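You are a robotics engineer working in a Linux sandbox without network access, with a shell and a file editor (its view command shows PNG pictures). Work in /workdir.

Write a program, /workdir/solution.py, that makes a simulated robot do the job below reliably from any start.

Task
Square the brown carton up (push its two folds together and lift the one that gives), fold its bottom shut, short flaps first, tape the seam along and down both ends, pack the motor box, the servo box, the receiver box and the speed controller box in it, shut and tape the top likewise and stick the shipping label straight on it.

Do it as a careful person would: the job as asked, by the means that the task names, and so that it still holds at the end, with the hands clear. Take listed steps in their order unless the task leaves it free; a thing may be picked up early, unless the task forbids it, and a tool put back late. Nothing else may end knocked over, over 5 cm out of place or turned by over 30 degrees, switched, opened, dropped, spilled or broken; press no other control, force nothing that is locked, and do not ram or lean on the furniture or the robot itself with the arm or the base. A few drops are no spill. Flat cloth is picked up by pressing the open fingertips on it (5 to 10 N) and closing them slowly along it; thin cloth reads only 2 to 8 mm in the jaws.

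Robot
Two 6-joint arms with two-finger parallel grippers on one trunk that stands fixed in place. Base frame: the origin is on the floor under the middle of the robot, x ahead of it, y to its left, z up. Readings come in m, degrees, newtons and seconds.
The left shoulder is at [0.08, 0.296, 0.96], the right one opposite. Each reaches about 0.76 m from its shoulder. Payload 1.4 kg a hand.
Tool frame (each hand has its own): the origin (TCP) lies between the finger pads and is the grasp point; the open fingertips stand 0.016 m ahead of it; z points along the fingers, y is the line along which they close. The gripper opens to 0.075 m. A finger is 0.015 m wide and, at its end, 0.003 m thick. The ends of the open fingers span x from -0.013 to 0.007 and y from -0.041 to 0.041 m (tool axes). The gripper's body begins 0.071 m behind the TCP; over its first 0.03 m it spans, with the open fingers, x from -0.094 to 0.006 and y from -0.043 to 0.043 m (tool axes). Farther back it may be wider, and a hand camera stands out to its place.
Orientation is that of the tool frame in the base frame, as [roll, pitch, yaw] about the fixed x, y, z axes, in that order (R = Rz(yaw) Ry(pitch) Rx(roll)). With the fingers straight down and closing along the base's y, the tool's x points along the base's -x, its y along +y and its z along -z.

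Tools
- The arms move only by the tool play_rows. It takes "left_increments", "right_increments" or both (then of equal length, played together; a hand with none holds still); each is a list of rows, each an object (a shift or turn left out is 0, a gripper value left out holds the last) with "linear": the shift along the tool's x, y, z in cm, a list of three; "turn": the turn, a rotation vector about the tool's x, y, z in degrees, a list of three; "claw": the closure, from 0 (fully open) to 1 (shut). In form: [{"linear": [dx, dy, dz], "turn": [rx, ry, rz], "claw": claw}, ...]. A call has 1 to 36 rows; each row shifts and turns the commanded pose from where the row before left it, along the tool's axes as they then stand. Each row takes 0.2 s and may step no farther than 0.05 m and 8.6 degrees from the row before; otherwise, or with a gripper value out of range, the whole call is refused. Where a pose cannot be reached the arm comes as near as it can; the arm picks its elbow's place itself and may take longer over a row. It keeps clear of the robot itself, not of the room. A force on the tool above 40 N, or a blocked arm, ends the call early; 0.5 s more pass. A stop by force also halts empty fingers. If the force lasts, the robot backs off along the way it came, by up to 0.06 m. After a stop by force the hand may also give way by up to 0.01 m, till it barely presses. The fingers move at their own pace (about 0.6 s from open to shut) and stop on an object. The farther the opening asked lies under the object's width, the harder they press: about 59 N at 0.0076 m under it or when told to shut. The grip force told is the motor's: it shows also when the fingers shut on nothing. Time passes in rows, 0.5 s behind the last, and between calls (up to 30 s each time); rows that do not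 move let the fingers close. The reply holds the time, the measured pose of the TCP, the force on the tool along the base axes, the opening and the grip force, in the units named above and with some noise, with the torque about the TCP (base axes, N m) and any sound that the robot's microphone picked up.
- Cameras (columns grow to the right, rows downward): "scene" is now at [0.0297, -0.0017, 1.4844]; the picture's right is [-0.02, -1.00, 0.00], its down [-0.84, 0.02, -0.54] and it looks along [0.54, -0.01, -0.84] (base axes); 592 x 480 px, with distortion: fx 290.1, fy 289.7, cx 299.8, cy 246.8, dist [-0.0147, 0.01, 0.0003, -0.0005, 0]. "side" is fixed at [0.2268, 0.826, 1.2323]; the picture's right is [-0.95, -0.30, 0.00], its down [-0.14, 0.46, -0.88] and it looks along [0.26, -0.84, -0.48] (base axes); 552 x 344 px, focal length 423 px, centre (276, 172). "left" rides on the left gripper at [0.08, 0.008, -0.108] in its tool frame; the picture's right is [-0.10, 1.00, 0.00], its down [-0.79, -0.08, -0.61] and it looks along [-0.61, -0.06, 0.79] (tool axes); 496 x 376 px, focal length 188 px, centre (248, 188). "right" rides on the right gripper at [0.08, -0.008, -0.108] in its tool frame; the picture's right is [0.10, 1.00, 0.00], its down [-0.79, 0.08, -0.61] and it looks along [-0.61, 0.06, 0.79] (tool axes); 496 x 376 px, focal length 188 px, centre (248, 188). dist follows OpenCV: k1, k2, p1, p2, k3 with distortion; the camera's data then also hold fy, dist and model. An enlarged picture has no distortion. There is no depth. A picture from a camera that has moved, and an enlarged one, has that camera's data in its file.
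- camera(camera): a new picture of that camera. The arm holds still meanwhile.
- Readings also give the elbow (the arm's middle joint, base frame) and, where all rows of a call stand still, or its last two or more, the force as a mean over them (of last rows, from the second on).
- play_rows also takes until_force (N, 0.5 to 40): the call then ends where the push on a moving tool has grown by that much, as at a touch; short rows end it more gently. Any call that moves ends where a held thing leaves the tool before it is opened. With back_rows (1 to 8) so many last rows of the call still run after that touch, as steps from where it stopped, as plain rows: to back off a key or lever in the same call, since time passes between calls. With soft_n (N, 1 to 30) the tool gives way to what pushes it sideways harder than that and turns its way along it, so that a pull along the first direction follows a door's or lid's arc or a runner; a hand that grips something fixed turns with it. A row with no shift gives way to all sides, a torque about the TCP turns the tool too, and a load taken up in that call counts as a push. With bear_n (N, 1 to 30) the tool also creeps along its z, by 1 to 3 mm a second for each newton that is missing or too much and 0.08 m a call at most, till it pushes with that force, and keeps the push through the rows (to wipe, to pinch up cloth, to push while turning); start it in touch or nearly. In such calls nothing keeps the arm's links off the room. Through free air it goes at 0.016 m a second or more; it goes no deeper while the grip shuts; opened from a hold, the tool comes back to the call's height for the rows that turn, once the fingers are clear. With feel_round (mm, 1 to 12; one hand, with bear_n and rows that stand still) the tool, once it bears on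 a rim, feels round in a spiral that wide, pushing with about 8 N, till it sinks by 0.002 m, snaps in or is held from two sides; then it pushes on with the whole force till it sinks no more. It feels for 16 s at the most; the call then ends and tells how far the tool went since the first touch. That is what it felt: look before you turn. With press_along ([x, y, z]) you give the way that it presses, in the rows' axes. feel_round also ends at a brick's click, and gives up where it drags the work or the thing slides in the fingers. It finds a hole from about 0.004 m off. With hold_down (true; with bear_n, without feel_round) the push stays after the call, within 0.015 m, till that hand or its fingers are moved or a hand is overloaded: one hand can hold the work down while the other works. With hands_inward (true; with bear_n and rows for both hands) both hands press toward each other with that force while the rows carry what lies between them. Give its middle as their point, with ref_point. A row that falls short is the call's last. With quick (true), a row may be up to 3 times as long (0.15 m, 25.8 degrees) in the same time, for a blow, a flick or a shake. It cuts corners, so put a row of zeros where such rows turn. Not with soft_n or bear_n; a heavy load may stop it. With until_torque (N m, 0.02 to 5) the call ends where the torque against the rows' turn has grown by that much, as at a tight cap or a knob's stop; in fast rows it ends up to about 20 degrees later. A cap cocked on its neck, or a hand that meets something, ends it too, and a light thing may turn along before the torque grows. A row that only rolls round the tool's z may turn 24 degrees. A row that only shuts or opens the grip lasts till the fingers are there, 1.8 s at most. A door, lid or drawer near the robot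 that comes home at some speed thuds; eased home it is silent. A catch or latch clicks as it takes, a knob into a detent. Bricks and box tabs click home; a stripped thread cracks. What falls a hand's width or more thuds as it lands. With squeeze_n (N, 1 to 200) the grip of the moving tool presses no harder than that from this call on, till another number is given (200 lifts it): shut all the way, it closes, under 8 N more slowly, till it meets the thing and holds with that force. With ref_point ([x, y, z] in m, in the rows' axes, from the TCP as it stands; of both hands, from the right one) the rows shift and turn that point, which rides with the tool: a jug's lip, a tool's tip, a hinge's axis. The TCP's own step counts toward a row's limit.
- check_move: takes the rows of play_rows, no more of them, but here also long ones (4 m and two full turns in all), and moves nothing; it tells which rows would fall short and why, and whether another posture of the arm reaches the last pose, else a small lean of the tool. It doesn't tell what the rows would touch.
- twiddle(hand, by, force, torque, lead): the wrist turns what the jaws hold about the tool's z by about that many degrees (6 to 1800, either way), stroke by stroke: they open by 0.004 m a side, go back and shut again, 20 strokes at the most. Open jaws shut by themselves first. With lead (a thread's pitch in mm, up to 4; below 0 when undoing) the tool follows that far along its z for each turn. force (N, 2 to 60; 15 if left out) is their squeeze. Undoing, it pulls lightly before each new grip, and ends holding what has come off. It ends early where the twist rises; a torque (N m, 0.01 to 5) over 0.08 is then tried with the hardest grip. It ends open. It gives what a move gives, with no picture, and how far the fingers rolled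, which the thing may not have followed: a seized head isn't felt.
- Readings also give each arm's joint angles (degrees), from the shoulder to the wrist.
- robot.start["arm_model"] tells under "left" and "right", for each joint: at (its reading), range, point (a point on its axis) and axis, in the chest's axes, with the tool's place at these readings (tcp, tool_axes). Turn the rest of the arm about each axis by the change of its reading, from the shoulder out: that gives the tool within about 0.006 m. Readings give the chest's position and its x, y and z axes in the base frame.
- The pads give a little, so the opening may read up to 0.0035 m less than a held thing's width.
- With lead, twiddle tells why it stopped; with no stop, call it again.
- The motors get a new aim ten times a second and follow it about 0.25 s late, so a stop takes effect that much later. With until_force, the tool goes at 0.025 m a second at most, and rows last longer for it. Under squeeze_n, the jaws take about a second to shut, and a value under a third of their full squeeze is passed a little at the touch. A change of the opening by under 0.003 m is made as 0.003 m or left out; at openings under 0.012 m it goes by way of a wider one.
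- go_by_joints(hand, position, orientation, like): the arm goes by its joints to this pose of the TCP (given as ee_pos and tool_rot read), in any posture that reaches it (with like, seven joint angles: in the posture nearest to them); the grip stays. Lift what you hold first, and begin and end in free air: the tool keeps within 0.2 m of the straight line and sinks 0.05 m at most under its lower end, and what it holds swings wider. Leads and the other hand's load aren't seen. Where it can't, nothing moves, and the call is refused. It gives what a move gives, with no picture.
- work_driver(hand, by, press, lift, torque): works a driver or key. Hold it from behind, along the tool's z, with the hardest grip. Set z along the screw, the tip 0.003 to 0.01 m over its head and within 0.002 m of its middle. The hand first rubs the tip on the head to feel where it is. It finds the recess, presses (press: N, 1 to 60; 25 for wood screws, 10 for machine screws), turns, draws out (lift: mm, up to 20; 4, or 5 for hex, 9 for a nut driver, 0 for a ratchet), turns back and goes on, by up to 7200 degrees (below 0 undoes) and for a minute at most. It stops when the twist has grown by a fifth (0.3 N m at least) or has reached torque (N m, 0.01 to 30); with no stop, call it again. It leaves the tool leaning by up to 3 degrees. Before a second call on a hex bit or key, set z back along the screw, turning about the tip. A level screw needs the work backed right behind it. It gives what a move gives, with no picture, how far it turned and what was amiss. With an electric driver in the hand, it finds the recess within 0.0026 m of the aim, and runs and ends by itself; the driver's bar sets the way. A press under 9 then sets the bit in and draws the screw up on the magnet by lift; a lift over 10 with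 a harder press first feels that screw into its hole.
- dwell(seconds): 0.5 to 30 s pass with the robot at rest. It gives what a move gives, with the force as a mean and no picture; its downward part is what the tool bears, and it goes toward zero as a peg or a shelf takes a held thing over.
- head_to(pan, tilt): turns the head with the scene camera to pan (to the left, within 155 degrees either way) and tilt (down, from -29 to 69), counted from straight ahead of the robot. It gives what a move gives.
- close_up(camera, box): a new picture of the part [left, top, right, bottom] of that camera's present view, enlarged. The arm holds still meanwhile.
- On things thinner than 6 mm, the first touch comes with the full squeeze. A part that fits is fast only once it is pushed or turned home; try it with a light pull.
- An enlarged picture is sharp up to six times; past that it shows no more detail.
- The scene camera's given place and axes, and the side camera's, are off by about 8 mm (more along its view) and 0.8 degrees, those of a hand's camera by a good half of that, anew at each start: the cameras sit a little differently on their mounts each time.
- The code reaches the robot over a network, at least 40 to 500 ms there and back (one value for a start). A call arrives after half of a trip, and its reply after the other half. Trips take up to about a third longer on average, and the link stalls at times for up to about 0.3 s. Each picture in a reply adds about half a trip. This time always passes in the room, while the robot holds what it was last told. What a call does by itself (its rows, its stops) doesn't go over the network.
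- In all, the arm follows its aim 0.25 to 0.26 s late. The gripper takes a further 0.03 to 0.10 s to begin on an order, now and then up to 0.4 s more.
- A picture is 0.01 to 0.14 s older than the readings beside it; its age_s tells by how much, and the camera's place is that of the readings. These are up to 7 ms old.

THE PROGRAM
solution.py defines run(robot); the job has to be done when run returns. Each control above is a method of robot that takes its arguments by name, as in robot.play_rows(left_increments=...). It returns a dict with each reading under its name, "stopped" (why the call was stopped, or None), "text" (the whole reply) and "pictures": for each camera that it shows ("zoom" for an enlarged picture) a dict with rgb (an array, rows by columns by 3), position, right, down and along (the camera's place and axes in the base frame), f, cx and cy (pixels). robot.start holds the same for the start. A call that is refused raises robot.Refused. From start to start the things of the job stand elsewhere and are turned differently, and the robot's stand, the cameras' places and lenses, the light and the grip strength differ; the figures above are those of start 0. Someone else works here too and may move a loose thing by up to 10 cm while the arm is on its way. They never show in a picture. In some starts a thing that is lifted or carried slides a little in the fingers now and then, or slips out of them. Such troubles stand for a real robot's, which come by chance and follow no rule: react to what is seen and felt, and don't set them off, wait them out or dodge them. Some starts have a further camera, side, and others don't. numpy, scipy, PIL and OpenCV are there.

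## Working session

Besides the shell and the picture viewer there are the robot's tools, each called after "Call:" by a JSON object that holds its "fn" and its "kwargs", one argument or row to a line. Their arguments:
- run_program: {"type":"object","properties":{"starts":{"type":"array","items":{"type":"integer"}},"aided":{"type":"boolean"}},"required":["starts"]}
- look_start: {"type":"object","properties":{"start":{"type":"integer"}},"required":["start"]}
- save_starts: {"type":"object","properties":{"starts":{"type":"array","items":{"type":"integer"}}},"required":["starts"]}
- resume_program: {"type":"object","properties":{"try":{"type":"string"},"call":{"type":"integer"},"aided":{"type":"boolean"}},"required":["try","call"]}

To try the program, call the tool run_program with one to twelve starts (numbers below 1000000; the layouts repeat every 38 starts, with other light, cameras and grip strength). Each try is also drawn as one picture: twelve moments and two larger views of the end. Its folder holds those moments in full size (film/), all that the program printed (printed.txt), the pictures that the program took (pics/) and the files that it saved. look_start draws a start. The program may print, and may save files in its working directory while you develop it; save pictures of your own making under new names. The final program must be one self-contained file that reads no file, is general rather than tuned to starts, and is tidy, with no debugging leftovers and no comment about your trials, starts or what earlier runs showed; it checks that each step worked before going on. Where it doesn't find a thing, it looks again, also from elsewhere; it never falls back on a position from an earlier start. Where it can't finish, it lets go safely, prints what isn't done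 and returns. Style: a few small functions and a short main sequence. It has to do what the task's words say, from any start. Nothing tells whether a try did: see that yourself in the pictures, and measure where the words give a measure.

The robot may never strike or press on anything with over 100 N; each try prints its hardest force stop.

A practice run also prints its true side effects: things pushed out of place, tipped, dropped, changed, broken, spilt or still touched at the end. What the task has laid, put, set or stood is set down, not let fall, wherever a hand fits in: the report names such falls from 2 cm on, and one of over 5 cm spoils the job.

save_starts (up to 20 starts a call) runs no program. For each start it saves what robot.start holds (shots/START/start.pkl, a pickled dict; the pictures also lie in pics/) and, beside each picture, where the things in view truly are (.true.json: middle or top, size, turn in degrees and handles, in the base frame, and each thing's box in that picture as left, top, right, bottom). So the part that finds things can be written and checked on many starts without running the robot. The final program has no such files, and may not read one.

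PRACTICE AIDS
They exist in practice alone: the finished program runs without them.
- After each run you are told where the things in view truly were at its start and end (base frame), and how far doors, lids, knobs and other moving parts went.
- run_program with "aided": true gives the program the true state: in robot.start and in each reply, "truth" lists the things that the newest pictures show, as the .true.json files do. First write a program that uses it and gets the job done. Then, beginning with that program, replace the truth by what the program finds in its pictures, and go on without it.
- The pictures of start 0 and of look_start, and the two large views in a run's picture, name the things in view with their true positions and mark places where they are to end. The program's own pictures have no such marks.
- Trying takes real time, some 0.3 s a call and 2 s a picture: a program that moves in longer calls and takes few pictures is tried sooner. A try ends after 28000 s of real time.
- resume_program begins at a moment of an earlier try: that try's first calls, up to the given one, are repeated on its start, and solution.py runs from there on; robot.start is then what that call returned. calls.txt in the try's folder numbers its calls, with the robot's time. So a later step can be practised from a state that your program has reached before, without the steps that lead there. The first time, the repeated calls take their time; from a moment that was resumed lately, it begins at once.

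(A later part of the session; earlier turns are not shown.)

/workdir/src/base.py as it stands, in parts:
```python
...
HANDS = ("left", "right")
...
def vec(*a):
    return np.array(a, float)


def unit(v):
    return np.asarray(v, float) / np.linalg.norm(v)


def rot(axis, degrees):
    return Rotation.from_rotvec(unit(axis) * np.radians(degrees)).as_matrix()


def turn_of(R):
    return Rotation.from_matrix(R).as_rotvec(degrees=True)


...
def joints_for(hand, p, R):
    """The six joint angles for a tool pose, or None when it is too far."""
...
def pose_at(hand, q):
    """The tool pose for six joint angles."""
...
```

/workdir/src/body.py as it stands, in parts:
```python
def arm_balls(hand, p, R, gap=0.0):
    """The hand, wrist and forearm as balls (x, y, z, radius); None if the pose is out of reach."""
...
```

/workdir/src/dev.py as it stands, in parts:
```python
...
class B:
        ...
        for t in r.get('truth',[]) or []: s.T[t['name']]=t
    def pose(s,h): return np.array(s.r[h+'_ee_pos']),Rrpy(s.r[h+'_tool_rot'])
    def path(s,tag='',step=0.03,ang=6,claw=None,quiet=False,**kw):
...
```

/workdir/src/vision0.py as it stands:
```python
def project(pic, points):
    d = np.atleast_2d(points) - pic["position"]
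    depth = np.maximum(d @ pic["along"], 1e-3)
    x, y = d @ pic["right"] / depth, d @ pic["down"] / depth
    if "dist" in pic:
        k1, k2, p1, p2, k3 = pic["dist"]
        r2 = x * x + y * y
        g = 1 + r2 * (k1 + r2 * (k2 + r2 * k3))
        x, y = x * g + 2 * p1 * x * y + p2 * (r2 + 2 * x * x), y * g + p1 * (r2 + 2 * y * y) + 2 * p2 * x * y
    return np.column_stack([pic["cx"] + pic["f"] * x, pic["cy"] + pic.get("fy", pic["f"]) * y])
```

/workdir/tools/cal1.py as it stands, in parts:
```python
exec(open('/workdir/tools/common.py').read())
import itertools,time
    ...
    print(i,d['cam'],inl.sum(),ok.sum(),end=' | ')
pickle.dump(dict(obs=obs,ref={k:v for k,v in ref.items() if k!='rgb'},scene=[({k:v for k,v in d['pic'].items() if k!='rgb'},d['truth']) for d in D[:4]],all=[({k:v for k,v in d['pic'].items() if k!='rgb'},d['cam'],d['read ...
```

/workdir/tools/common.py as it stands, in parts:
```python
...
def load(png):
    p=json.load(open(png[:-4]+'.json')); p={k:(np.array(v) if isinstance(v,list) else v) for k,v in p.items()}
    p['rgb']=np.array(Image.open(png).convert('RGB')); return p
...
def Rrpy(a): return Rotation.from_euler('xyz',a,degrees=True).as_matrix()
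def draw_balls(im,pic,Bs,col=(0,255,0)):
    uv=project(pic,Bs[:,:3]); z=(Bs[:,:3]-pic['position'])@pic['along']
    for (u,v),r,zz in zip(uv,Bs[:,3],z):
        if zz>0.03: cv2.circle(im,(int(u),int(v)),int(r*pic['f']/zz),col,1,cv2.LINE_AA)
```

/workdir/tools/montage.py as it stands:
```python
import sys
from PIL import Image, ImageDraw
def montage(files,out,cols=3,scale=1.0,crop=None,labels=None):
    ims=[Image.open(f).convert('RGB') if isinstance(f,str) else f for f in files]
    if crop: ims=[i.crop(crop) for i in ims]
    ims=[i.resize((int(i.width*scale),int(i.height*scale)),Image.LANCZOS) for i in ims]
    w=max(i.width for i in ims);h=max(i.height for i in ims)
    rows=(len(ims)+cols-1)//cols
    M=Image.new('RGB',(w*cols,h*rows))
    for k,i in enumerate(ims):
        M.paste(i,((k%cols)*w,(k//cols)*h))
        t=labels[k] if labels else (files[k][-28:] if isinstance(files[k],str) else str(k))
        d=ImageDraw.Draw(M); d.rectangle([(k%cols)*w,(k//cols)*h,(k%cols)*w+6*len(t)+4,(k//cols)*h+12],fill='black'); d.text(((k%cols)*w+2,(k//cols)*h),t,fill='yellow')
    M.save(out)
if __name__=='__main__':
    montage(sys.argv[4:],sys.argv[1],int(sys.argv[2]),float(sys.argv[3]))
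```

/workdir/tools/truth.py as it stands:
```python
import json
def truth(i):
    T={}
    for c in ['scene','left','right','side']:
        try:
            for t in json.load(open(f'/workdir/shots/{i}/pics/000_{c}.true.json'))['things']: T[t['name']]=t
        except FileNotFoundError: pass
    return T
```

```bash
cd /workdir && cat > tools/cal2.py <<'EOF'
exec(open('/workdir/tools/common.py').read())
import itertools
run=sys.argv[1]; O=pickle.load(open(run+'/obs.pkl','rb')); ref=O['ref']; obs=O['obs']
def RV(x): return Rotation.from_rotvec(x,degrees=True).as_matrix()
def moved(pic,R,t): return dict(pic,position=t,right=R@pic['right'],down=R@pic['down'],along=R@pic['along'])
def rays(pic,uv): return pic['along']+np.outer((uv[:,0]-pic['cx'])/pic['f'],pic['right'])+np.outer((uv[:,1]-pic['cy'])/pic['f'],pic['down'])
def corners(t): return np.array(t['centre'])+np.array(list(itertools.product((-.5,.5),repeat=3)))*t['size']@rot(Z,t['yaw']).T
def jac(hand,q):
    p0,R0=pose_at(hand,q); J=np.zeros((6,6))
    for i in range(6):
        d=np.zeros(6); d[i]=0.01; p,R=pose_at(hand,q+d)
        J[:3,i]=(p-p0)/np.radians(0.01); J[3:,i]=turn_of(R@R0.T)/0.01
    return J
def grav(h,q):
    def U(q):
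        p,R=pose_at(h,q); B=arm_balls(h,p,R); w=p+R@vec(-0.044,0,-0.1663)
        return 9.8*(0.6*(p+R@vec(-0.035,0,-0.1))[2]+0.45*w[2]+0.5*B[-6,2]+1.0*B[-3,2]+1.0*B[-1,2])
    return np.array([(U(q+0.1*np.eye(6)[i])-U(q-0.1*np.eye(6)[i]))/np.radians(0.2) for i in range(6)])
prev={}
Q={}
for i,(pic,h,rd,tr) in enumerate(O['all'],4):
    q=joints_for(h,np.array(rd[h+'_ee_pos']),Rrpy(rd[h+'_tool_rot'])); Q[i]=(q,np.sign(q-prev.get(h,q))); prev[h]=q
for o in obs:
    o['q'],o['dir']=Q[o['i']]; o['g']=grav(o['hand'],o['q']); o['pose']=pose_at(o['hand'],o['q'])
def truth_boxes(pic,T,W,H):
    return [t for t in T if t['name'].endswith((' box','label')) and 'box' in t and t['box'][0]>2 and t['box'][1]>2 and t['box'][2]<W-2 and t['box'][3]<H-2]
def cam(o,dq,mount):
    p0,R0=o['pose']; p,R=pose_at(o['hand'],o['q']+dq); pic=o['pic']
    return moved(pic,R@RV(mount[:3])@R0.T,p+R@(R0.T@(pic['position']-p0)+mount[3:]/1000))
def card(x):
    sc=moved(ref,RV(x[:3]),ref['position']+x[3:6]/1000); return sc,x[6:9]
def pts(sc,n,uv):
    r=rays(sc,uv); return sc['position']+r/(r@n)[:,None]
n0=vec(0.87,0,-0.5)/0.85
def fit(feat,nf,sig,use_truth=False,free=None):
    def dq(x,o):
        k=9+(12+nf)*HANDS.index(o['hand']); return x[k:k+6]+feat(x[k+12:k+12+nf],o),x[k+6:k+12]
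    def res(x):
        sc,n=card(x); r=[(project(cam(o,*dq(x,o)),pts(sc,n,o['ref'][::3]))-o['uv'][::3]).ravel()/2 for o in obs]
        pr=[x[:3]/0.5,x[3:6]/5]
        for k in (9,21+nf): pr+=[x[k:k+6]/3,x[k+6:k+9]/0.3,x[k+9:k+12]/3,x[k+12:k+12+nf]/sig]
        if use_truth:
            for pic,T in O['scene'][1:3]:
                p=moved(pic,RV(x[:3]),pic['position']+x[3:6]/1000)
                for t in truth_boxes(p,T,592,480):
                    uv=project(p,corners(t)); pr.append((np.r_[uv.min(0),uv.max(0)]-t['box'])*2)
        return np.concatenate(r+pr)
    x=np.zeros(9+2*(12+nf)); x[6:9]=n0
    s=least_squares(res,x,loss='soft_l1',x_scale='jac'); x=s.x; sc,n=card(x)
    e=[np.sqrt(((project(cam(o,*dq(x,o)),pts(sc,n,o['ref']))-o['uv'])**2).sum(1).mean()) for o in obs]
    print('scene',x[:6].round(2),'rms px',np.mean(e).round(2),np.max(e).round(2),'card normal',unit(n).round(3))
    for k in (9,21+nf): print('  dq',x[k:k+6].round(2),'mount',x[k+6:k+12].round(1),'feat',x[k+12:k+12+nf].round(2))
    return x,dq,sc,n
if __name__=='__main__':
  for ut in (False,True):
    print('const'); fit(lambda w,o:0,0,1,ut)
  print('flex'); fit(lambda w,o:w*o['g'],6,2,True)
  print('flex+backlash g'); fit(lambda w,o:w[:6]*o['g']+w[6:]*np.tanh(o['g']/0.05),12,2,True)
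  print('flex+backlash dir'); fit(lambda w,o:w[:6]*o['g']+w[6:]*o['dir'],12,2,True)
  print('flex+gain'); fit(lambda w,o:w[:6]*o['g']+w[6:]*(o['q']-vec(0,30,100,0,90,0))/57,12,2,True)
EOF
time python3 tools/cal2.py runs/017_start15;  python3 tools/cal2.py runs/017_start6
```

```text
const
scene [-0.27 -0.11  0.46  1.69  0.69 -1.59] rms px 0.75 1.95 card normal [ 0.86   0.085 -0.504]
  dq [ 0.53  0.77 -0.3  -1.72  1.53 -1.3 ] mount [ 0.1  0.2  0.  -0.2 -1.   0.5] feat []
  dq [-0.44  0.36  0.48 -1.94 -0.07  0.4 ] mount [ 0.5 -0.2 -0.   7.1  0.1 -5.1] feat []
const
scene [-0.27 -0.11  0.46  1.69  0.69 -1.59] rms px 0.75 1.95 card normal [ 0.86   0.085 -0.504]
  dq [ 0.53  0.77 -0.3  -1.72  1.53 -1.3 ] mount [ 0.1  0.2  0.  -0.2 -1.   0.5] feat []
  dq [-0.44  0.36  0.48 -1.94 -0.07  0.4 ] mount [ 0.5 -0.2 -0.   7.1  0.1 -5.1] feat []
flex
scene [-0.27 -0.01  0.73  4.9   1.26 -2.65] rms px 0.71 1.82 card normal [ 0.859  0.086 -0.505]
  dq [ 0.01  1.68  0.04 -2.04  1.47 -1.32] mount [ 0.1  0.3  0.   0.3 -1.1  1.1] feat [ 0.    0.03  0.11 -0.15 -0.58 -1.12]
  dq [-0.33  1.46 -0.19 -2.01 -0.09  0.42] mount [ 0.3 -0.   0.   7.8 -1.2 -2.2] feat [-0.    0.03  0.08 -0.85 -1.02  7.79]
flex+backlash g
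scene [-0.18 -0.03  0.65  4.98  2.09 -2.2 ] rms px 0.65 1.74 card normal [ 0.859  0.086 -0.504]
  dq [-0.02  1.14  0.13 -2.15  1.53 -1.45] mount [ 0.2  0.3  0.  -0.3  0.2  0.8] feat [-0.    0.02  0.17 -0.22 -0.4  -0.1  -0.   -0.49 -0.06 -0.24 -0.04 -0.46]
  dq [-0.32  0.88  0.64 -2.09 -0.12  0.51] mount [ 0.3 -0.   0.   7.4 -0.8 -1.3] feat [-0.    0.02  0.28 -0.72 -0.19  0.08 -0.   -0.38 -0.28 -0.17 -0.16  0.58]
flex+backlash dir
scene [-0.34  0.02  0.56  6.81  1.57 -3.69] rms px 0.52 0.98 card normal [ 0.86   0.084 -0.504]
  dq [ 0.2   2.98 -0.18 -2.41  1.52 -1.27] mount [ 0.3  0.  -0.   2.5  0.9  1.5] feat [ 0.    0.08  0.18 -0.07 -0.14 -0.2  -0.17  0.   -0.   -0.05 -0.06  0.03]
  dq [-0.68  2.    0.04 -2.48 -0.14  0.21] mount [ 0.5 -0.1  0.   8.1 -0.5 -2.4] feat [ 0.    0.03  0.11 -0.87 -0.75  6.74 -0.1  -0.04 -0.08 -0.06  0.01 -0.03]
flex+gain
scene [-0.23  0.05  0.35  1.96  0.77 -1.44] rms px 0.68 1.66 card normal [ 0.859  0.079 -0.505]
  dq [ 0.46  1.01 -0.22 -2.29  1.48 -1.25] mount [ 0.1  0.3  0.  -0.4 -1.2  1.5] feat [ 0.   -0.02  0.04 -0.64 -1.18 -0.47  0.15  0.49  0.58  0.57  0.23 -0.09]
  dq [-0.76 -0.81  2.86 -2.05 -0.14  0.35] mount [ 0.3  0.2  0.   5.2 -1.8 -1.4] feat [ 0.   -0.04  0.38 -1.73 -1.66 10.65  0.48 -0.03 -0.16  0.18  0.03 -0.29]
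const
scene [-0.32  0.15  1.3  -7.23  3.49  2.6 ] rms px 0.71 2.32 card normal [ 0.855  0.108 -0.508]
  dq [-1.54  0.85  0.06  1.79  0.73 -1.76] mount [ 0.2 -0.  -0.  -0.8  3.5  5.2] feat []
  dq [ 1.72  0.28 -0.25 -2.43 -0.27 -1.23] mount [ 0.3 -0.2 -0.1 -3.2  2.4  2.6] feat []
const
scene [-0.32  0.15  1.3  -7.23  3.49  2.6 ] rms px 0.71 2.32 card normal [ 0.855  0.108 -0.508]
  dq [-1.54  0.85  0.06  1.79  0.73 -1.76] mount [ 0.2 -0.  -0.  -0.8  3.5  5.2] feat []
  dq [ 1.72  0.28 -0.25 -2.43 -0.27 -1.23] mount [ 0.3 -0.2 -0.1 -3.2  2.4  2.6] feat []
flex
scene [-0.35  0.35  1.06 -4.29  3.77  1.28] rms px 0.6 1.54 card normal [ 0.854  0.101 -0.511]
  dq [-1.33  0.87  0.55  1.65  0.68 -1.68] mount [ 0.   0.  -0.  -1.   2.7  7.5] feat [ 0.   -0.01  0.11 -0.35 -0.69 -0.48]
  dq [ 1.45 -0.36 -0.72 -2.15 -0.48 -1.12] mount [ 0.2 -0.  -0.  -3.5  1.9  4.8] feat [ 0.   -0.05 -0.09 -0.66 -2.17  1.04]
flex+backlash g
scene [-0.24  0.4   1.04 -3.82  4.17  1.38] rms px 0.53 1.13 card normal [ 0.854  0.104 -0.51 ]
  dq [-1.57  0.5   0.27  1.75  0.71 -1.99] mount [-0.   0.1 -0.  -1.4  2.6  7.2] feat [-0.   -0.01  0.15 -0.25  0.1  -0.01  0.   -0.22 -0.12 -0.67 -0.37 -0.33]
  dq [ 1.61 -0.32 -0.11 -2.27 -0.48 -0.95] mount [ 0.2 -0.1 -0.  -3.6  2.1  5.1] feat [-0.   -0.06  0.   -0.56 -1.44 -0.12  0.    0.14  0.05 -0.1  -0.13  0.17]
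flex+backlash dir
scene [-0.33  0.43  1.05 -2.13  3.99 -0.23] rms px 0.43 0.89 card normal [ 0.853  0.104 -0.511]
  dq [-1.33  1.33 -0.22  1.77  0.72 -1.73] mount [ 0.1 -0.1 -0.  -0.3  3.1  6.9] feat [-0.   -0.01  0.04 -0.36 -0.38 -0.2  -0.15  0.    0.01  0.01 -0.15  0.08]
  dq [ 1.5  -0.18 -0.67 -2.32 -0.52 -1.06] mount [ 0.2 -0.1 -0.  -4.   2.   4.3] feat [-0.   -0.05 -0.1  -0.51 -2.01  0.75 -0.12 -0.02 -0.01 -0.02 -0.03 -0.1 ]
flex+gain
scene [-0.39  0.31  0.9  -3.1   3.32  1.45] rms px 0.59 1.53 card normal [ 0.855  0.099 -0.51 ]
  dq [-1.14  1.02 -0.22  1.98  0.69 -1.68] mount [ 0.1  0.1 -0.  -1.3  2.7  7.5] feat [ 0.   -0.04  0.09 -0.07 -0.85  0.03 -0.2  -0.66 -0.13 -0.24  0.03 -0.1 ]
  dq [ 1.17  0.01 -0.92 -2.77 -0.45 -1.22] mount [ 0.3 -0.1 -0.  -2.3  2.1  3.9] feat [-0.   -0.07 -0.05 -1.06 -2.37  0.76 -0.06 -0.08  0.31  0.51  0.19  0.07]
real	0m18.702s
user	0m25.922s
sys	0m0.151s
```

```bash
cd /workdir; ls; ls src exp tools runs; cat build.sh; cat src/base.py src/body.py src/vision0.py
```

```text
__pycache__
build.sh
exp
pics
runs
shots
solution.py
src
start0
tools
v
exp:
e1.py
e2.py
e3.py
e4.py
e5.py
e6.py
e7.py

runs:
003_start1
004_start1
005_start19
006_start19
007_start15
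008_start15
009_start15
010_start15
011_start15
012_start15
013_start15
014_start15
015_start15
016_start15
017_start15
017_start6

src:
base.py
body.py
dev.py
vision0.py

tools:
cal1.py
cal2.py
common.py
k1.py
k2.py
k3.py
k4.py
montage.py
show.sh
truth.py
#!/bin/sh
cd /workdir; cat src/base.py src/body.py src/vision0.py src/dev.py "$@" > solution.py; python3 -m py_compile solution.py; date
import numpy as np
import cv2
from scipy.optimize import least_squares
from scipy.spatial.transform import Rotation, Slerp

TABLE = 0.72
HANDS = ("left", "right")
SIDE = {"left": 1.0, "right": -1.0}
X, Y, Z = np.eye(3)
DOWN = np.diag([-1.0, 1.0, -1.0])
JOINT_LOW = np.array([-148.0, -88, 2, -88, 2, -118])
JOINT_HIGH = np.array([173.0, 118, 175, 88, 178, 118])


def vec(*a):
    return np.array(a, float)


def unit(v):
    return np.asarray(v, float) / np.linalg.norm(v)


def rot(axis, degrees):
    return Rotation.from_rotvec(unit(axis) * np.radians(degrees)).as_matrix()


def turn_of(R):
    return Rotation.from_matrix(R).as_rotvec(degrees=True)


def wrap(a, period=360.0):
    return (a + period / 2) % period - period / 2


def frame(z, x=None, y=None):
    """Tool orientation with the fingers along z and its x (or y) axis as near as possible to the one given."""
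    z = unit(z)
    if x is None:
        x = np.cross(y, z)
    x = unit(x - (x @ z) * z)
    return np.column_stack([x, np.cross(z, x), z])


def joints_for(hand, p, R):
    """The six joint angles for a tool pose, or None when it is too far."""
    s = SIDE[hand]
    w = p - 0.1663 * R[:, 2] - 0.044 * R[:, 0] - vec(0.06, 0.3 * s, 0.96)
    pan = np.degrees(np.arctan2(w[1], w[0]))
    local = rot(Z, -pan) @ R
    swing = np.degrees(np.arcsin(np.clip(local[1, 2], -1, 1)))
    pitch = np.arctan2(-local[2, 2], local[0, 2])
    rest = (rot(Y, np.degrees(pitch)) @ rot(Z, swing)).T @ local
    roll = np.degrees(np.arctan2(rest[2, 1], rest[1, 1]))
    r, h = np.hypot(w[0], w[1]) - 0.02 - 0.074 * np.cos(pitch), w[2] + 0.074 * np.sin(pitch)
    upper, fore = 0.264, np.hypot(0.245, 0.06)
    c = (r * r + h * h - upper ** 2 - fore ** 2) / (2 * upper * fore)
    if abs(c) > 1:
        return None
    bend = np.arccos(c)
    shoulder = np.degrees(np.arctan2(r, h) - np.arctan2(fore * np.sin(bend), upper + fore * np.cos(bend)))
    elbow = np.degrees(bend + np.arctan2(0.06, 0.245))
    return vec(-s * pan, shoulder, elbow, np.degrees(pitch) - shoulder - elbow + 90, 90 + s * swing, -s * roll)


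def margin(hand, p, R):
    """Degrees left to the nearest joint limit (or to the stretched elbow); below 0 the pose is out of reach."""
    q = joints_for(hand, p, R)
    if q is None:
        return -90.0
    return min((q - JOINT_LOW).min(), (JOINT_HIGH - q).min(), q[2] - 22)


def pose_at(hand, q):
    """The tool pose for six joint angles."""
    s = SIDE[hand]
    plane = rot(Z, -s * q[0])
    link = plane @ rot(Y, q[1] + q[2] + q[3] - 90)
    arm = 0.02 * X + rot(Y, q[1]) @ (0.264 * Z) + rot(Y, q[1] + q[2] - 90) @ vec(0.245, 0, 0.06)
    R = link @ rot(Z, s * (q[4] - 90)) @ rot(Y, 90) @ rot(Z, -s * q[5])
    return vec(0.06, 0.3 * s, 0.96) + plane @ arm + 0.074 * link[:, 0] + R @ vec(0.044, 0, 0.1663), R


def arm_balls(hand, p, R, gap=0.0):
    """The hand, wrist and forearm as balls (x, y, z, radius); None if the pose is out of reach."""
    q = joints_for(hand, p, R)
    if q is None:
        return None
    s = SIDE[hand]
    plane = rot(Z, -s * q[0])
    link = plane @ rot(Y, q[1] + q[2] + q[3] - 90)
    wrist = p + R @ vec(-0.044, 0, -0.1663)
    elbow = vec(0.06, 0.3 * s, 0.96) + plane @ (0.02 * X + rot(Y, q[1]) @ (0.264 * Z))
    knuckle = wrist - 0.074 * link[:, 0]
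    fore = plane @ rot(Y, q[1] + q[2] - 90)
    local = [(-0.003, y * (gap / 2 + 0.002), 0.010, 0.006) for y in (-1, 1)]
    local += [(x, y * (gap / 2 + 0.003), z, 0.010) for y in (-1, 1)
              for x, z in ((-0.005, -0.008), (-0.004, -0.03), (-0.024, -0.03), (-0.004, -0.055), (-0.03, -0.055), (-0.052, -0.055))]
    local += [(x, y, -0.086, 0.017) for x in (-0.011, -0.044, -0.077) for y in (-0.028, 0, 0.028)]
    local += [(-0.044, 0, z, 0.033) for z in (-0.115, -0.14, -0.166)]
    local += [(0.02, 0, -0.125, 0.008), (0.05, 0, -0.122, 0.008), (0.088, 0, -0.118, 0.02)]
    local = np.array(local)
    balls = [np.column_stack([p + local[:, :3] @ R.T, local[:, 3]])]
    balls.append([np.r_[wrist + link @ c, r] for c, r in (((0, 0, 0.062), 0.038), ((-0.04, 0, 0.045), 0.035), ((-0.074, 0, 0), 0.045))])
    balls.append([np.r_[knuckle - fore @ (t * X), 0.04] for t in (0.05, 0.1, 0.15, 0.2)] + [np.r_[elbow, 0.05]])
    return np.vstack(balls)


def clearance(balls, blocks):
    """Least distance from any ball to any block (middle, axes, half sizes)."""
    least = 1.0
    for middle, axes, half in blocks:
        out = np.abs((balls[:, :3] - middle) @ axes) - half
        d = np.linalg.norm(np.maximum(out, 0), axis=1) + np.minimum(out.max(axis=1), 0)
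        least = min(least, (d - balls[:, 3]).min())
    return least
def project(pic, points):
    d = np.atleast_2d(points) - pic["position"]
    depth = np.maximum(d @ pic["along"], 1e-3)
    x, y = d @ pic["right"] / depth, d @ pic["down"] / depth
    if "dist" in pic:
        k1, k2, p1, p2, k3 = pic["dist"]
        r2 = x * x + y * y
        g = 1 + r2 * (k1 + r2 * (k2 + r2 * k3))
        x, y = x * g + 2 * p1 * x * y + p2 * (r2 + 2 * x * x), y * g + p1 * (r2 + 2 * y * y) + 2 * p2 * x * y
    return np.column_stack([pic["cx"] + pic["f"] * x, pic["cy"] + pic.get("fy", pic["f"]) * y])
```

```bash
cd /workdir; cat src/dev.py; cat exp/e5.py; cat exp/e6.py
```

```text
import json, pickle
np.set_printoptions(precision=4,suppress=True,linewidth=220)
def Rrpy(a): return Rotation.from_euler('xyz',a,degrees=True).as_matrix()
class B:
    def __init__(s,robot):
        s.robot=robot; s.r=robot.start; s.T={}; s.cams={}; s.note(s.r)
        s.cmd={h:s.pose(h) for h in HANDS}
    def note(s,r):
        for t in r.get('truth',[]) or []: s.T[t['name']]=t
    def pose(s,h): return np.array(s.r[h+'_ee_pos']),Rrpy(s.r[h+'_tool_rot'])
    def path(s,tag='',step=0.03,ang=6,claw=None,quiet=False,**kw):
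        """left=[(p,R),..], right=[...]: way points played together"""
        W={h:[s.cmd[h]]+[(np.array(p,float),R) for p,R in kw.pop(h)] for h in HANDS if h in kw}
        K=max(len(w) for w in W.values())
        for w in W.values(): w+= [w[-1]]*(K-len(w))
        P={h:[] for h in W}
        for k in range(K-1):
            n=1
            for w in W.values():
                n=max(n,int(np.ceil(np.linalg.norm(w[k+1][0]-w[k][0])/step-1e-6)),int(np.ceil(np.linalg.norm(turn_of(w[k][1].T@w[k+1][1]))/ang-1e-6)))
            for h,w in W.items():
                rv=turn_of(w[k][1].T@w[k+1][1])
                for i in range(1,n+1):
                    P[h].append((w[k][0]+(w[k+1][0]-w[k][0])*i/n, w[k][1]@Rotation.from_rotvec(rv*i/n,degrees=True).as_matrix()))
        N=len(next(iter(P.values())))
        for h in P:
            m=min(margin(h,*x) for x in P[h])
            if m<1: print('!! margin',tag,h,m,joints_for(h,*min(P[h],key=lambda x:margin(h,*x))))
        for k in range(0,N,36):
            a={}
            for h in P:
                rows=[];pc,Rc=s.cmd[h]
                for p,R in P[h][k:k+36]:
                    row={'linear':(Rc.T@(p-pc)*100).tolist(),'turn':turn_of(Rc.T@R).tolist()}
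                    if claw is not None:
                        c=claw.get(h) if isinstance(claw,dict) else claw
                        if c is not None: row['claw']=c
                    rows.append(row); pc,Rc=p,R
                a[h+'_increments']=rows; s.cmd[h]=(pc,Rc)
            s.r=s.robot.play_rows(**a,**kw); s.note(s.r)
            extra=[l for l in s.r['text'].split('\n') if not l.startswith(('left_','right_','chest','head','clock','left joints','right joints'))]
            extra=[e[:110] for e in extra if not e.startswith(('stops so far','hardest press'))]
            if extra: print('   ',extra)
            if s.r['stopped']: break
        for h in P:
            pm,Rm=s.pose(h); p,R=s.cmd[h]
            if not quiet: print(f"{tag} {h[0]} t={s.r['clock']} at",pm,'err',((pm-p)*1000).round(1),'rot',turn_of(Rm@R.T).round(1),'F',s.r[h+'_contact_force'],'gap',s.r[h+'_finger_gap'],'STOP' if s.r['stopped'] else '')
            if s.r['stopped']: s.cmd[h]=(pm,Rm)
        return s.r
    def go(s,h,p,R=None,tag='',**kw):
        return s.path(tag,**{h:[(p,s.cmd[h][1] if R is None else R)]},**kw)
    def by(s,h,d,tag='',**kw):
        return s.go(h,s.cmd[h][0]+np.array(d),None,tag,**kw)
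    def grip(s,h,c,**kw):
        return s.path('grip',claw=c,**{h:[s.cmd[h]]},**kw)
    def pic(s,cam):
        r=s.robot.camera(camera=cam); s.note(r); s.last=r; return r['pictures'][cam]
    def zoom(s,cam,P,half):
        if cam in ('scene','side'):
            if cam not in s.cams: s.cams[cam]=s.robot.start['pictures'].get(cam) or s.pic(cam)
            pic=s.cams[cam]
        else: pic=s.pic(cam)
        d=np.array(P)-pic['position']; z=d@pic['along']
        u=pic['cx']+pic['f']*(d@pic['right'])/z; v=pic['cy']+pic['f']*(d@pic['down'])/z
        k=half*pic['f']/z; H,Wd=pic['rgb'].shape[:2]
        r=s.robot.close_up(camera=cam,box=[int(max(0,u-k)),int(max(0,v-k*H/Wd)),int(min(Wd,u+k)),int(min(H,v+k*H/Wd))]); s.note(r); s.last=r
        return r['pictures']['zoom']
    def carton(s,r=None):
        T={t['name']:t for t in (r or s.last).get('truth',[])}
        c=T.get('brown carton')
        print('   carton',c and (c['centre'],c['yaw'],c['tilt']),{n[13:].replace('bottom','B').replace('top','T').replace(' flap',''):t['now'] for n,t in sorted(T.items()) if n.startswith('brown carton') and 'now' in t and abs(t['now'])>0.5 and n[13:]!='back wall'})

    def sync(s,*hs):
        for h in hs or HANDS: s.cmd[h]=s.pose(h)
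def tip(p,R): return (np.array(p,float)-0.016*R[:,2]+0.003*R[:,0],R)
def tip_of(pose): return pose[0]+0.016*pose[1][:,2]-0.003*pose[1][:,0]
def sind(a): return np.sin(np.radians(a))
def cosd(a): return np.cos(np.radians(a))
def jac(hand,q,local=(0,0,0)):
    p0,R0=pose_at(hand,q); J=np.zeros((6,6)); local=np.array(local,float)
    for i in range(6):
        d=np.zeros(6); d[i]=0.01; p,R=pose_at(hand,q+d)
        J[:3,i]=(p+R@local-p0-R0@local)/np.radians(0.01); J[3:,i]=turn_of(R@R0.T)/0.01
    return J
KP=vec(350,400,350,14,14,12)
def loaded(hand,pose,force,local=(-0.003,0,0.016)):
    """command that makes the tool push with force (base axes) at the local point"""
    q=joints_for(hand,*pose)
    return pose_at(hand,q+np.degrees(jac(hand,q,local)[:3].T@force/KP))
def jlog(b,h):
    qm=np.array(b.r[h+'_joint angles']); qm=np.delete(qm,2); qc=joints_for(h,*b.cmd[h]); W=np.r_[b.r[h+'_contact_force'],b.r[h+'_torque']]
    tau=-jac(h,joints_for(h,*b.pose(h))).T@W
    print('   J',h[0],'dq',(qc-joints_for(h,*b.pose(h))).round(1),'tau',tau.round(2))
def cpose(b):
    T={t['name'][13:]:t for t in (b.last if hasattr(b,'last') else b.r)['truth'] if t['name'].startswith('brown carton')}
    A=[np.array(T[n]['axis'])*k for n,k in (('back bottom flap',1),('front top flap',1),('front bottom flap',-1),('back top flap',-1)) if n in T]
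    Bb=[-np.array(T[n]['axis']) for n in ('left wall','right wall','back wall') if n in T]
    a=unit(np.mean(A,0)); bb=np.mean(Bb,0) if Bb else Z*np.sign(T['inside']['top'][2]-T['']['centre'][2]); bb=unit(bb-(bb@a)*a); n=np.cross(a,bb)
    th=[T[k]['now'] for k in ('left wall','right wall') if k in T]+[180-T[k]['now'] for k in ('back wall',) if k in T]; th=th[0] if th else 90
    return np.array(T['']['centre'])+(0.0018+0.075*sind(th))*n+0.075*cosd(th)*a,np.column_stack([a,bb,n])
def see(b,c='scene',P=(0.38,0.03,0.82),half=0.24):
    b.zoom(c,vec(*P),half); b.carton()
def clamp(hand,inward,d,beta=35):
    R=frame(inward*cosd(beta)+d*sind(beta),x=inward*sind(beta)-d*cosd(beta))
    return -R@vec(0.007,0,0.016),R
def carry(b,c0,yaw0,phi,steps,sq=0.008):
    """steps: (centre, yaw, turn)"""
    def P(h,c,yaw,turn,off):
        a=rot(Z,yaw)@X; f=np.cross(Z,a); d=cosd(phi+turn)*f-sind(phi+turn)*Z; inward=SIDE[h]*a
        p,R=clamp(h,inward,d); return c-(0.1086+off)*inward+p,R
    b.path('out',**{h:[(P(h,c0,yaw0,0,0.05)[0]+0.07*Z,P(h,c0,yaw0,0,0.05)[1]),P(h,c0,yaw0,0,0.02)] for h in HANDS},claw=0.15,quiet=True)
    b.path('squeeze',**{h:[P(h,c0,yaw0,0,-sq)] for h in HANDS},step=0.005)
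    b.path('carry',**{h:[P(h,*s,-sq) for s in steps] for h in HANDS},step=0.015,ang=5)
    b.path('free',**{h:[P(h,*steps[-1],0.01),P(h,*steps[-1],0.05)] for h in HANDS},step=0.01,quiet=True)
def turn_steps(c0,c1,yaw,h0,h1):
    out=[]
    for t in range(0,91,10):
        c=c0+(c1-c0)*t/90; c[2]=0.72+h0*cosd(t)+h1*sind(t)+0.012; out.append((c,yaw,t))
    return out+[(vec(*c1[:2],0.72+h1-0.002),yaw,90)]
def run(robot):
    b=B(robot)
    def see(c='scene'):
        b.zoom(c,vec(0.37,0.08,0.75),0.28); b.carton()
    I=b.T['brown carton inside']; yaw=I['yaw']; a=rot(Z,yaw)@X; bb=np.cross(Z,a)
    C=vec(*I['top'][:2],0.72)+0.045*bb; fl,hr=C-0.105*a,C+0.105*a
    R0=rot(Z,yaw+90)@DOWN
    RL=rot(bb,-40)@R0; RR=rot(bb,45)@R0
    g=0.006
    b.path('over',left=[tip(fl-g*a+0.03*Z,RL),tip(fl-g*a+0.01*Z,RL),tip(fl-g*a-0.001*Z,RL)],right=[tip(hr+0.17*a+0.03*Z,RR),tip(hr+0.17*a+0.01*Z,RR),tip(hr+0.17*a-0.004*Z,RR)],claw=1,quiet=True)
    zl,zr=[tip_of(b.pose(h))[2]-0.72+0.00013*b.r[h+'_contact_force'][2] for h in HANDS]; print('table',zl,zr)
    zr+=0.0045
    def rep(tag):
        l,r=tip_of(b.pose('left')),tip_of(b.pose('right'))
        print(tag,'t',b.r['clock'],'span %.1f'%(1000*np.linalg.norm(l-r)),'al %.1f zl %.1f zr %.1f'%(1000*(l-fl)@a,1000*(l[2]-.72),1000*(r[2]-.72)),'FL',b.r['left_contact_force'],'FR',b.r['right_contact_force'],b.r['stopped'])
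    b.path('in',right=[tip(hr+0.17*a+zr*Z,RR),tip(hr+(0.15-g)*a+zr*Z,RR)],step=0.005,quiet=True); rep('in')
    L0=tip_of(b.pose('left')); L0[2]=0.72+zl
    def poses(th,P,tilt,lift=0):
        up=0.0
        d=vec(0.21+0.15*cosd(th),0,0)[0]*a+(0.15*sind(th)+lift)*Z
        u=unit(d)
        return dict(left=[loaded('left',tip(L0+up*Z,RL),P*u*vec(1,1,0.5))],right=[loaded('right',tip(L0+d+(zr-zl-0.0052)*Z,rot(bb,tilt)@R0),-P*u)])

    def do(seq,tag):
        W=[poses(*x) for x in seq]
        b.path('s',left=[w['left'][0] for w in W],right=[w['right'][0] for w in W],step=0.008,quiet=True); rep(tag); see()

    do([(2,8,45,0),(2,16,48,0.015),(5,20,52,0.025),(15,17,55,0.02),(30,11,55,0.015),(45,7,55,0.015),(60,5,55,0.01),(75,4,50,0.005),(90,4,45,0.0),(100,4,40,-0.003)],'100')
    # right tip holds it down, left leaves
    def rt(th,dz,tilt,fx=3): return loaded('right',tip(hr+0.15*cosd(th)*a+(0.15*sind(th)+0.0035+dz)*Z,rot(bb,tilt)@R0),-fx*a-8*Z)
    b.path('hold',right=[rt(100,0,35)],step=0.004); 
    b.path('leave',left=[tip(fl-0.06*a+0.02*Z,RL),tip(fl-0.14*a+0.12*Z,rot(bb,-10)@R0)],quiet=True); see()
    b.path('over',right=[rt(t,0,35) for t in (110,120,130,140)],step=0.008); see()
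    b.path('over',right=[rt(t,0,35) for t in (150,)],step=0.008); see()
    b.path('back',right=[rt(t,0.003,35,0) for t in (140,130,120,110,100,90,80)],step=0.01)
    b.by('right',0.03*Z,quiet=True); see()
    for hold in (30,):
        I=b.T['brown carton']; a=rot(Z,I['yaw'])@X; C=vec(*I['centre'][:2],0.72); th0=180-b.T['brown carton back wall']['now']
        def top(th,dz,fx=2): return loaded('right',tip(C+(0.06+0.15*cosd(th))*a+(0.15*sind(th)+0.007+dz)*Z,R0),-fx*a-8*Z)
        b.path('on',right=[top(th0,0.04),top(th0,0,2)],step=0.01)
        b.path('over',right=[top(t,0) for t in np.linspace(th0,135,8)],step=0.008); see()
        b.r=robot.dwell(seconds=hold); see()
        b.path('back',right=[top(t,0.002,0) for t in np.linspace(135,85,8)],step=0.01)
        b.by('right',0.03*Z,quiet=True); see()
    b.r=robot.dwell(seconds=20); see()
def run(robot):
    b=B(robot); b.last=b.r
    b.sync=None
    r=robot.dwell(seconds=0.5); b.r=r; b.cmd={h:b.pose(h) for h in HANDS}
    see(b); c,A=cpose(b); yaw=np.degrees(np.arctan2(A[1,0],A[0,0])); print(c,yaw)
    b.path('park',right=[(vec(0.36,-0.12,0.93),rot(X,35)@DOWN)],left=[(vec(0.36,0.32,0.90),rot(X,-20)@DOWN)],quiet=True)
    w=vec(0.40,0,c[2])
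    carry(b,c,yaw,45,[(c+0.01*Z,yaw,0),(w+0.01*Z,-90,0),(w-0.002*Z,-90,0)])
    see(b); c,A=cpose(b); yaw=np.degrees(np.arctan2(A[1,0],A[0,0])); print(c,yaw)
    carry(b,c,yaw,35,turn_steps(c,w,-90,0.0785,0.1265))
    see(b); c,A=cpose(b); print(c,A)
    # short flaps
    a=A[:,0]*vec(1,1,0); f=np.cross(Z,a); R0=rot(Z,np.degrees(np.arctan2(f[1],f[0])))@DOWN
    def F(h,ang,r=0.042,off=0.0):
        inward=SIDE[h]*a; hinge=vec(*c[:2],0.8935)-0.105*inward-0.035*f
        R=rot(np.cross(inward,Z),25)@R0
        return tip(hinge+r*(cosd(ang)*Z+sind(ang)*inward)+(0.005+off)*(sind(ang)*Z-cosd(ang)*inward),R)
    b.path('pre',**{h:[(F(h,0,off=0.06)[0],F(h,0)[1]),F(h,0,off=0.015)] for h in HANDS},claw=1)
    for top,hold in ((90,0),(90,30),(140,0),(140,30)):
        b.path('fold',**{h:[F(h,t) for t in np.arange(0,top+1,10)] for h in HANDS},step=0.01); see(b)
        if hold: robot.dwell(seconds=hold)
        b.path('back',**{h:[F(h,t) for t in np.arange(top,-1,-10)] for h in HANDS},step=0.01,quiet=True); see(b)
```

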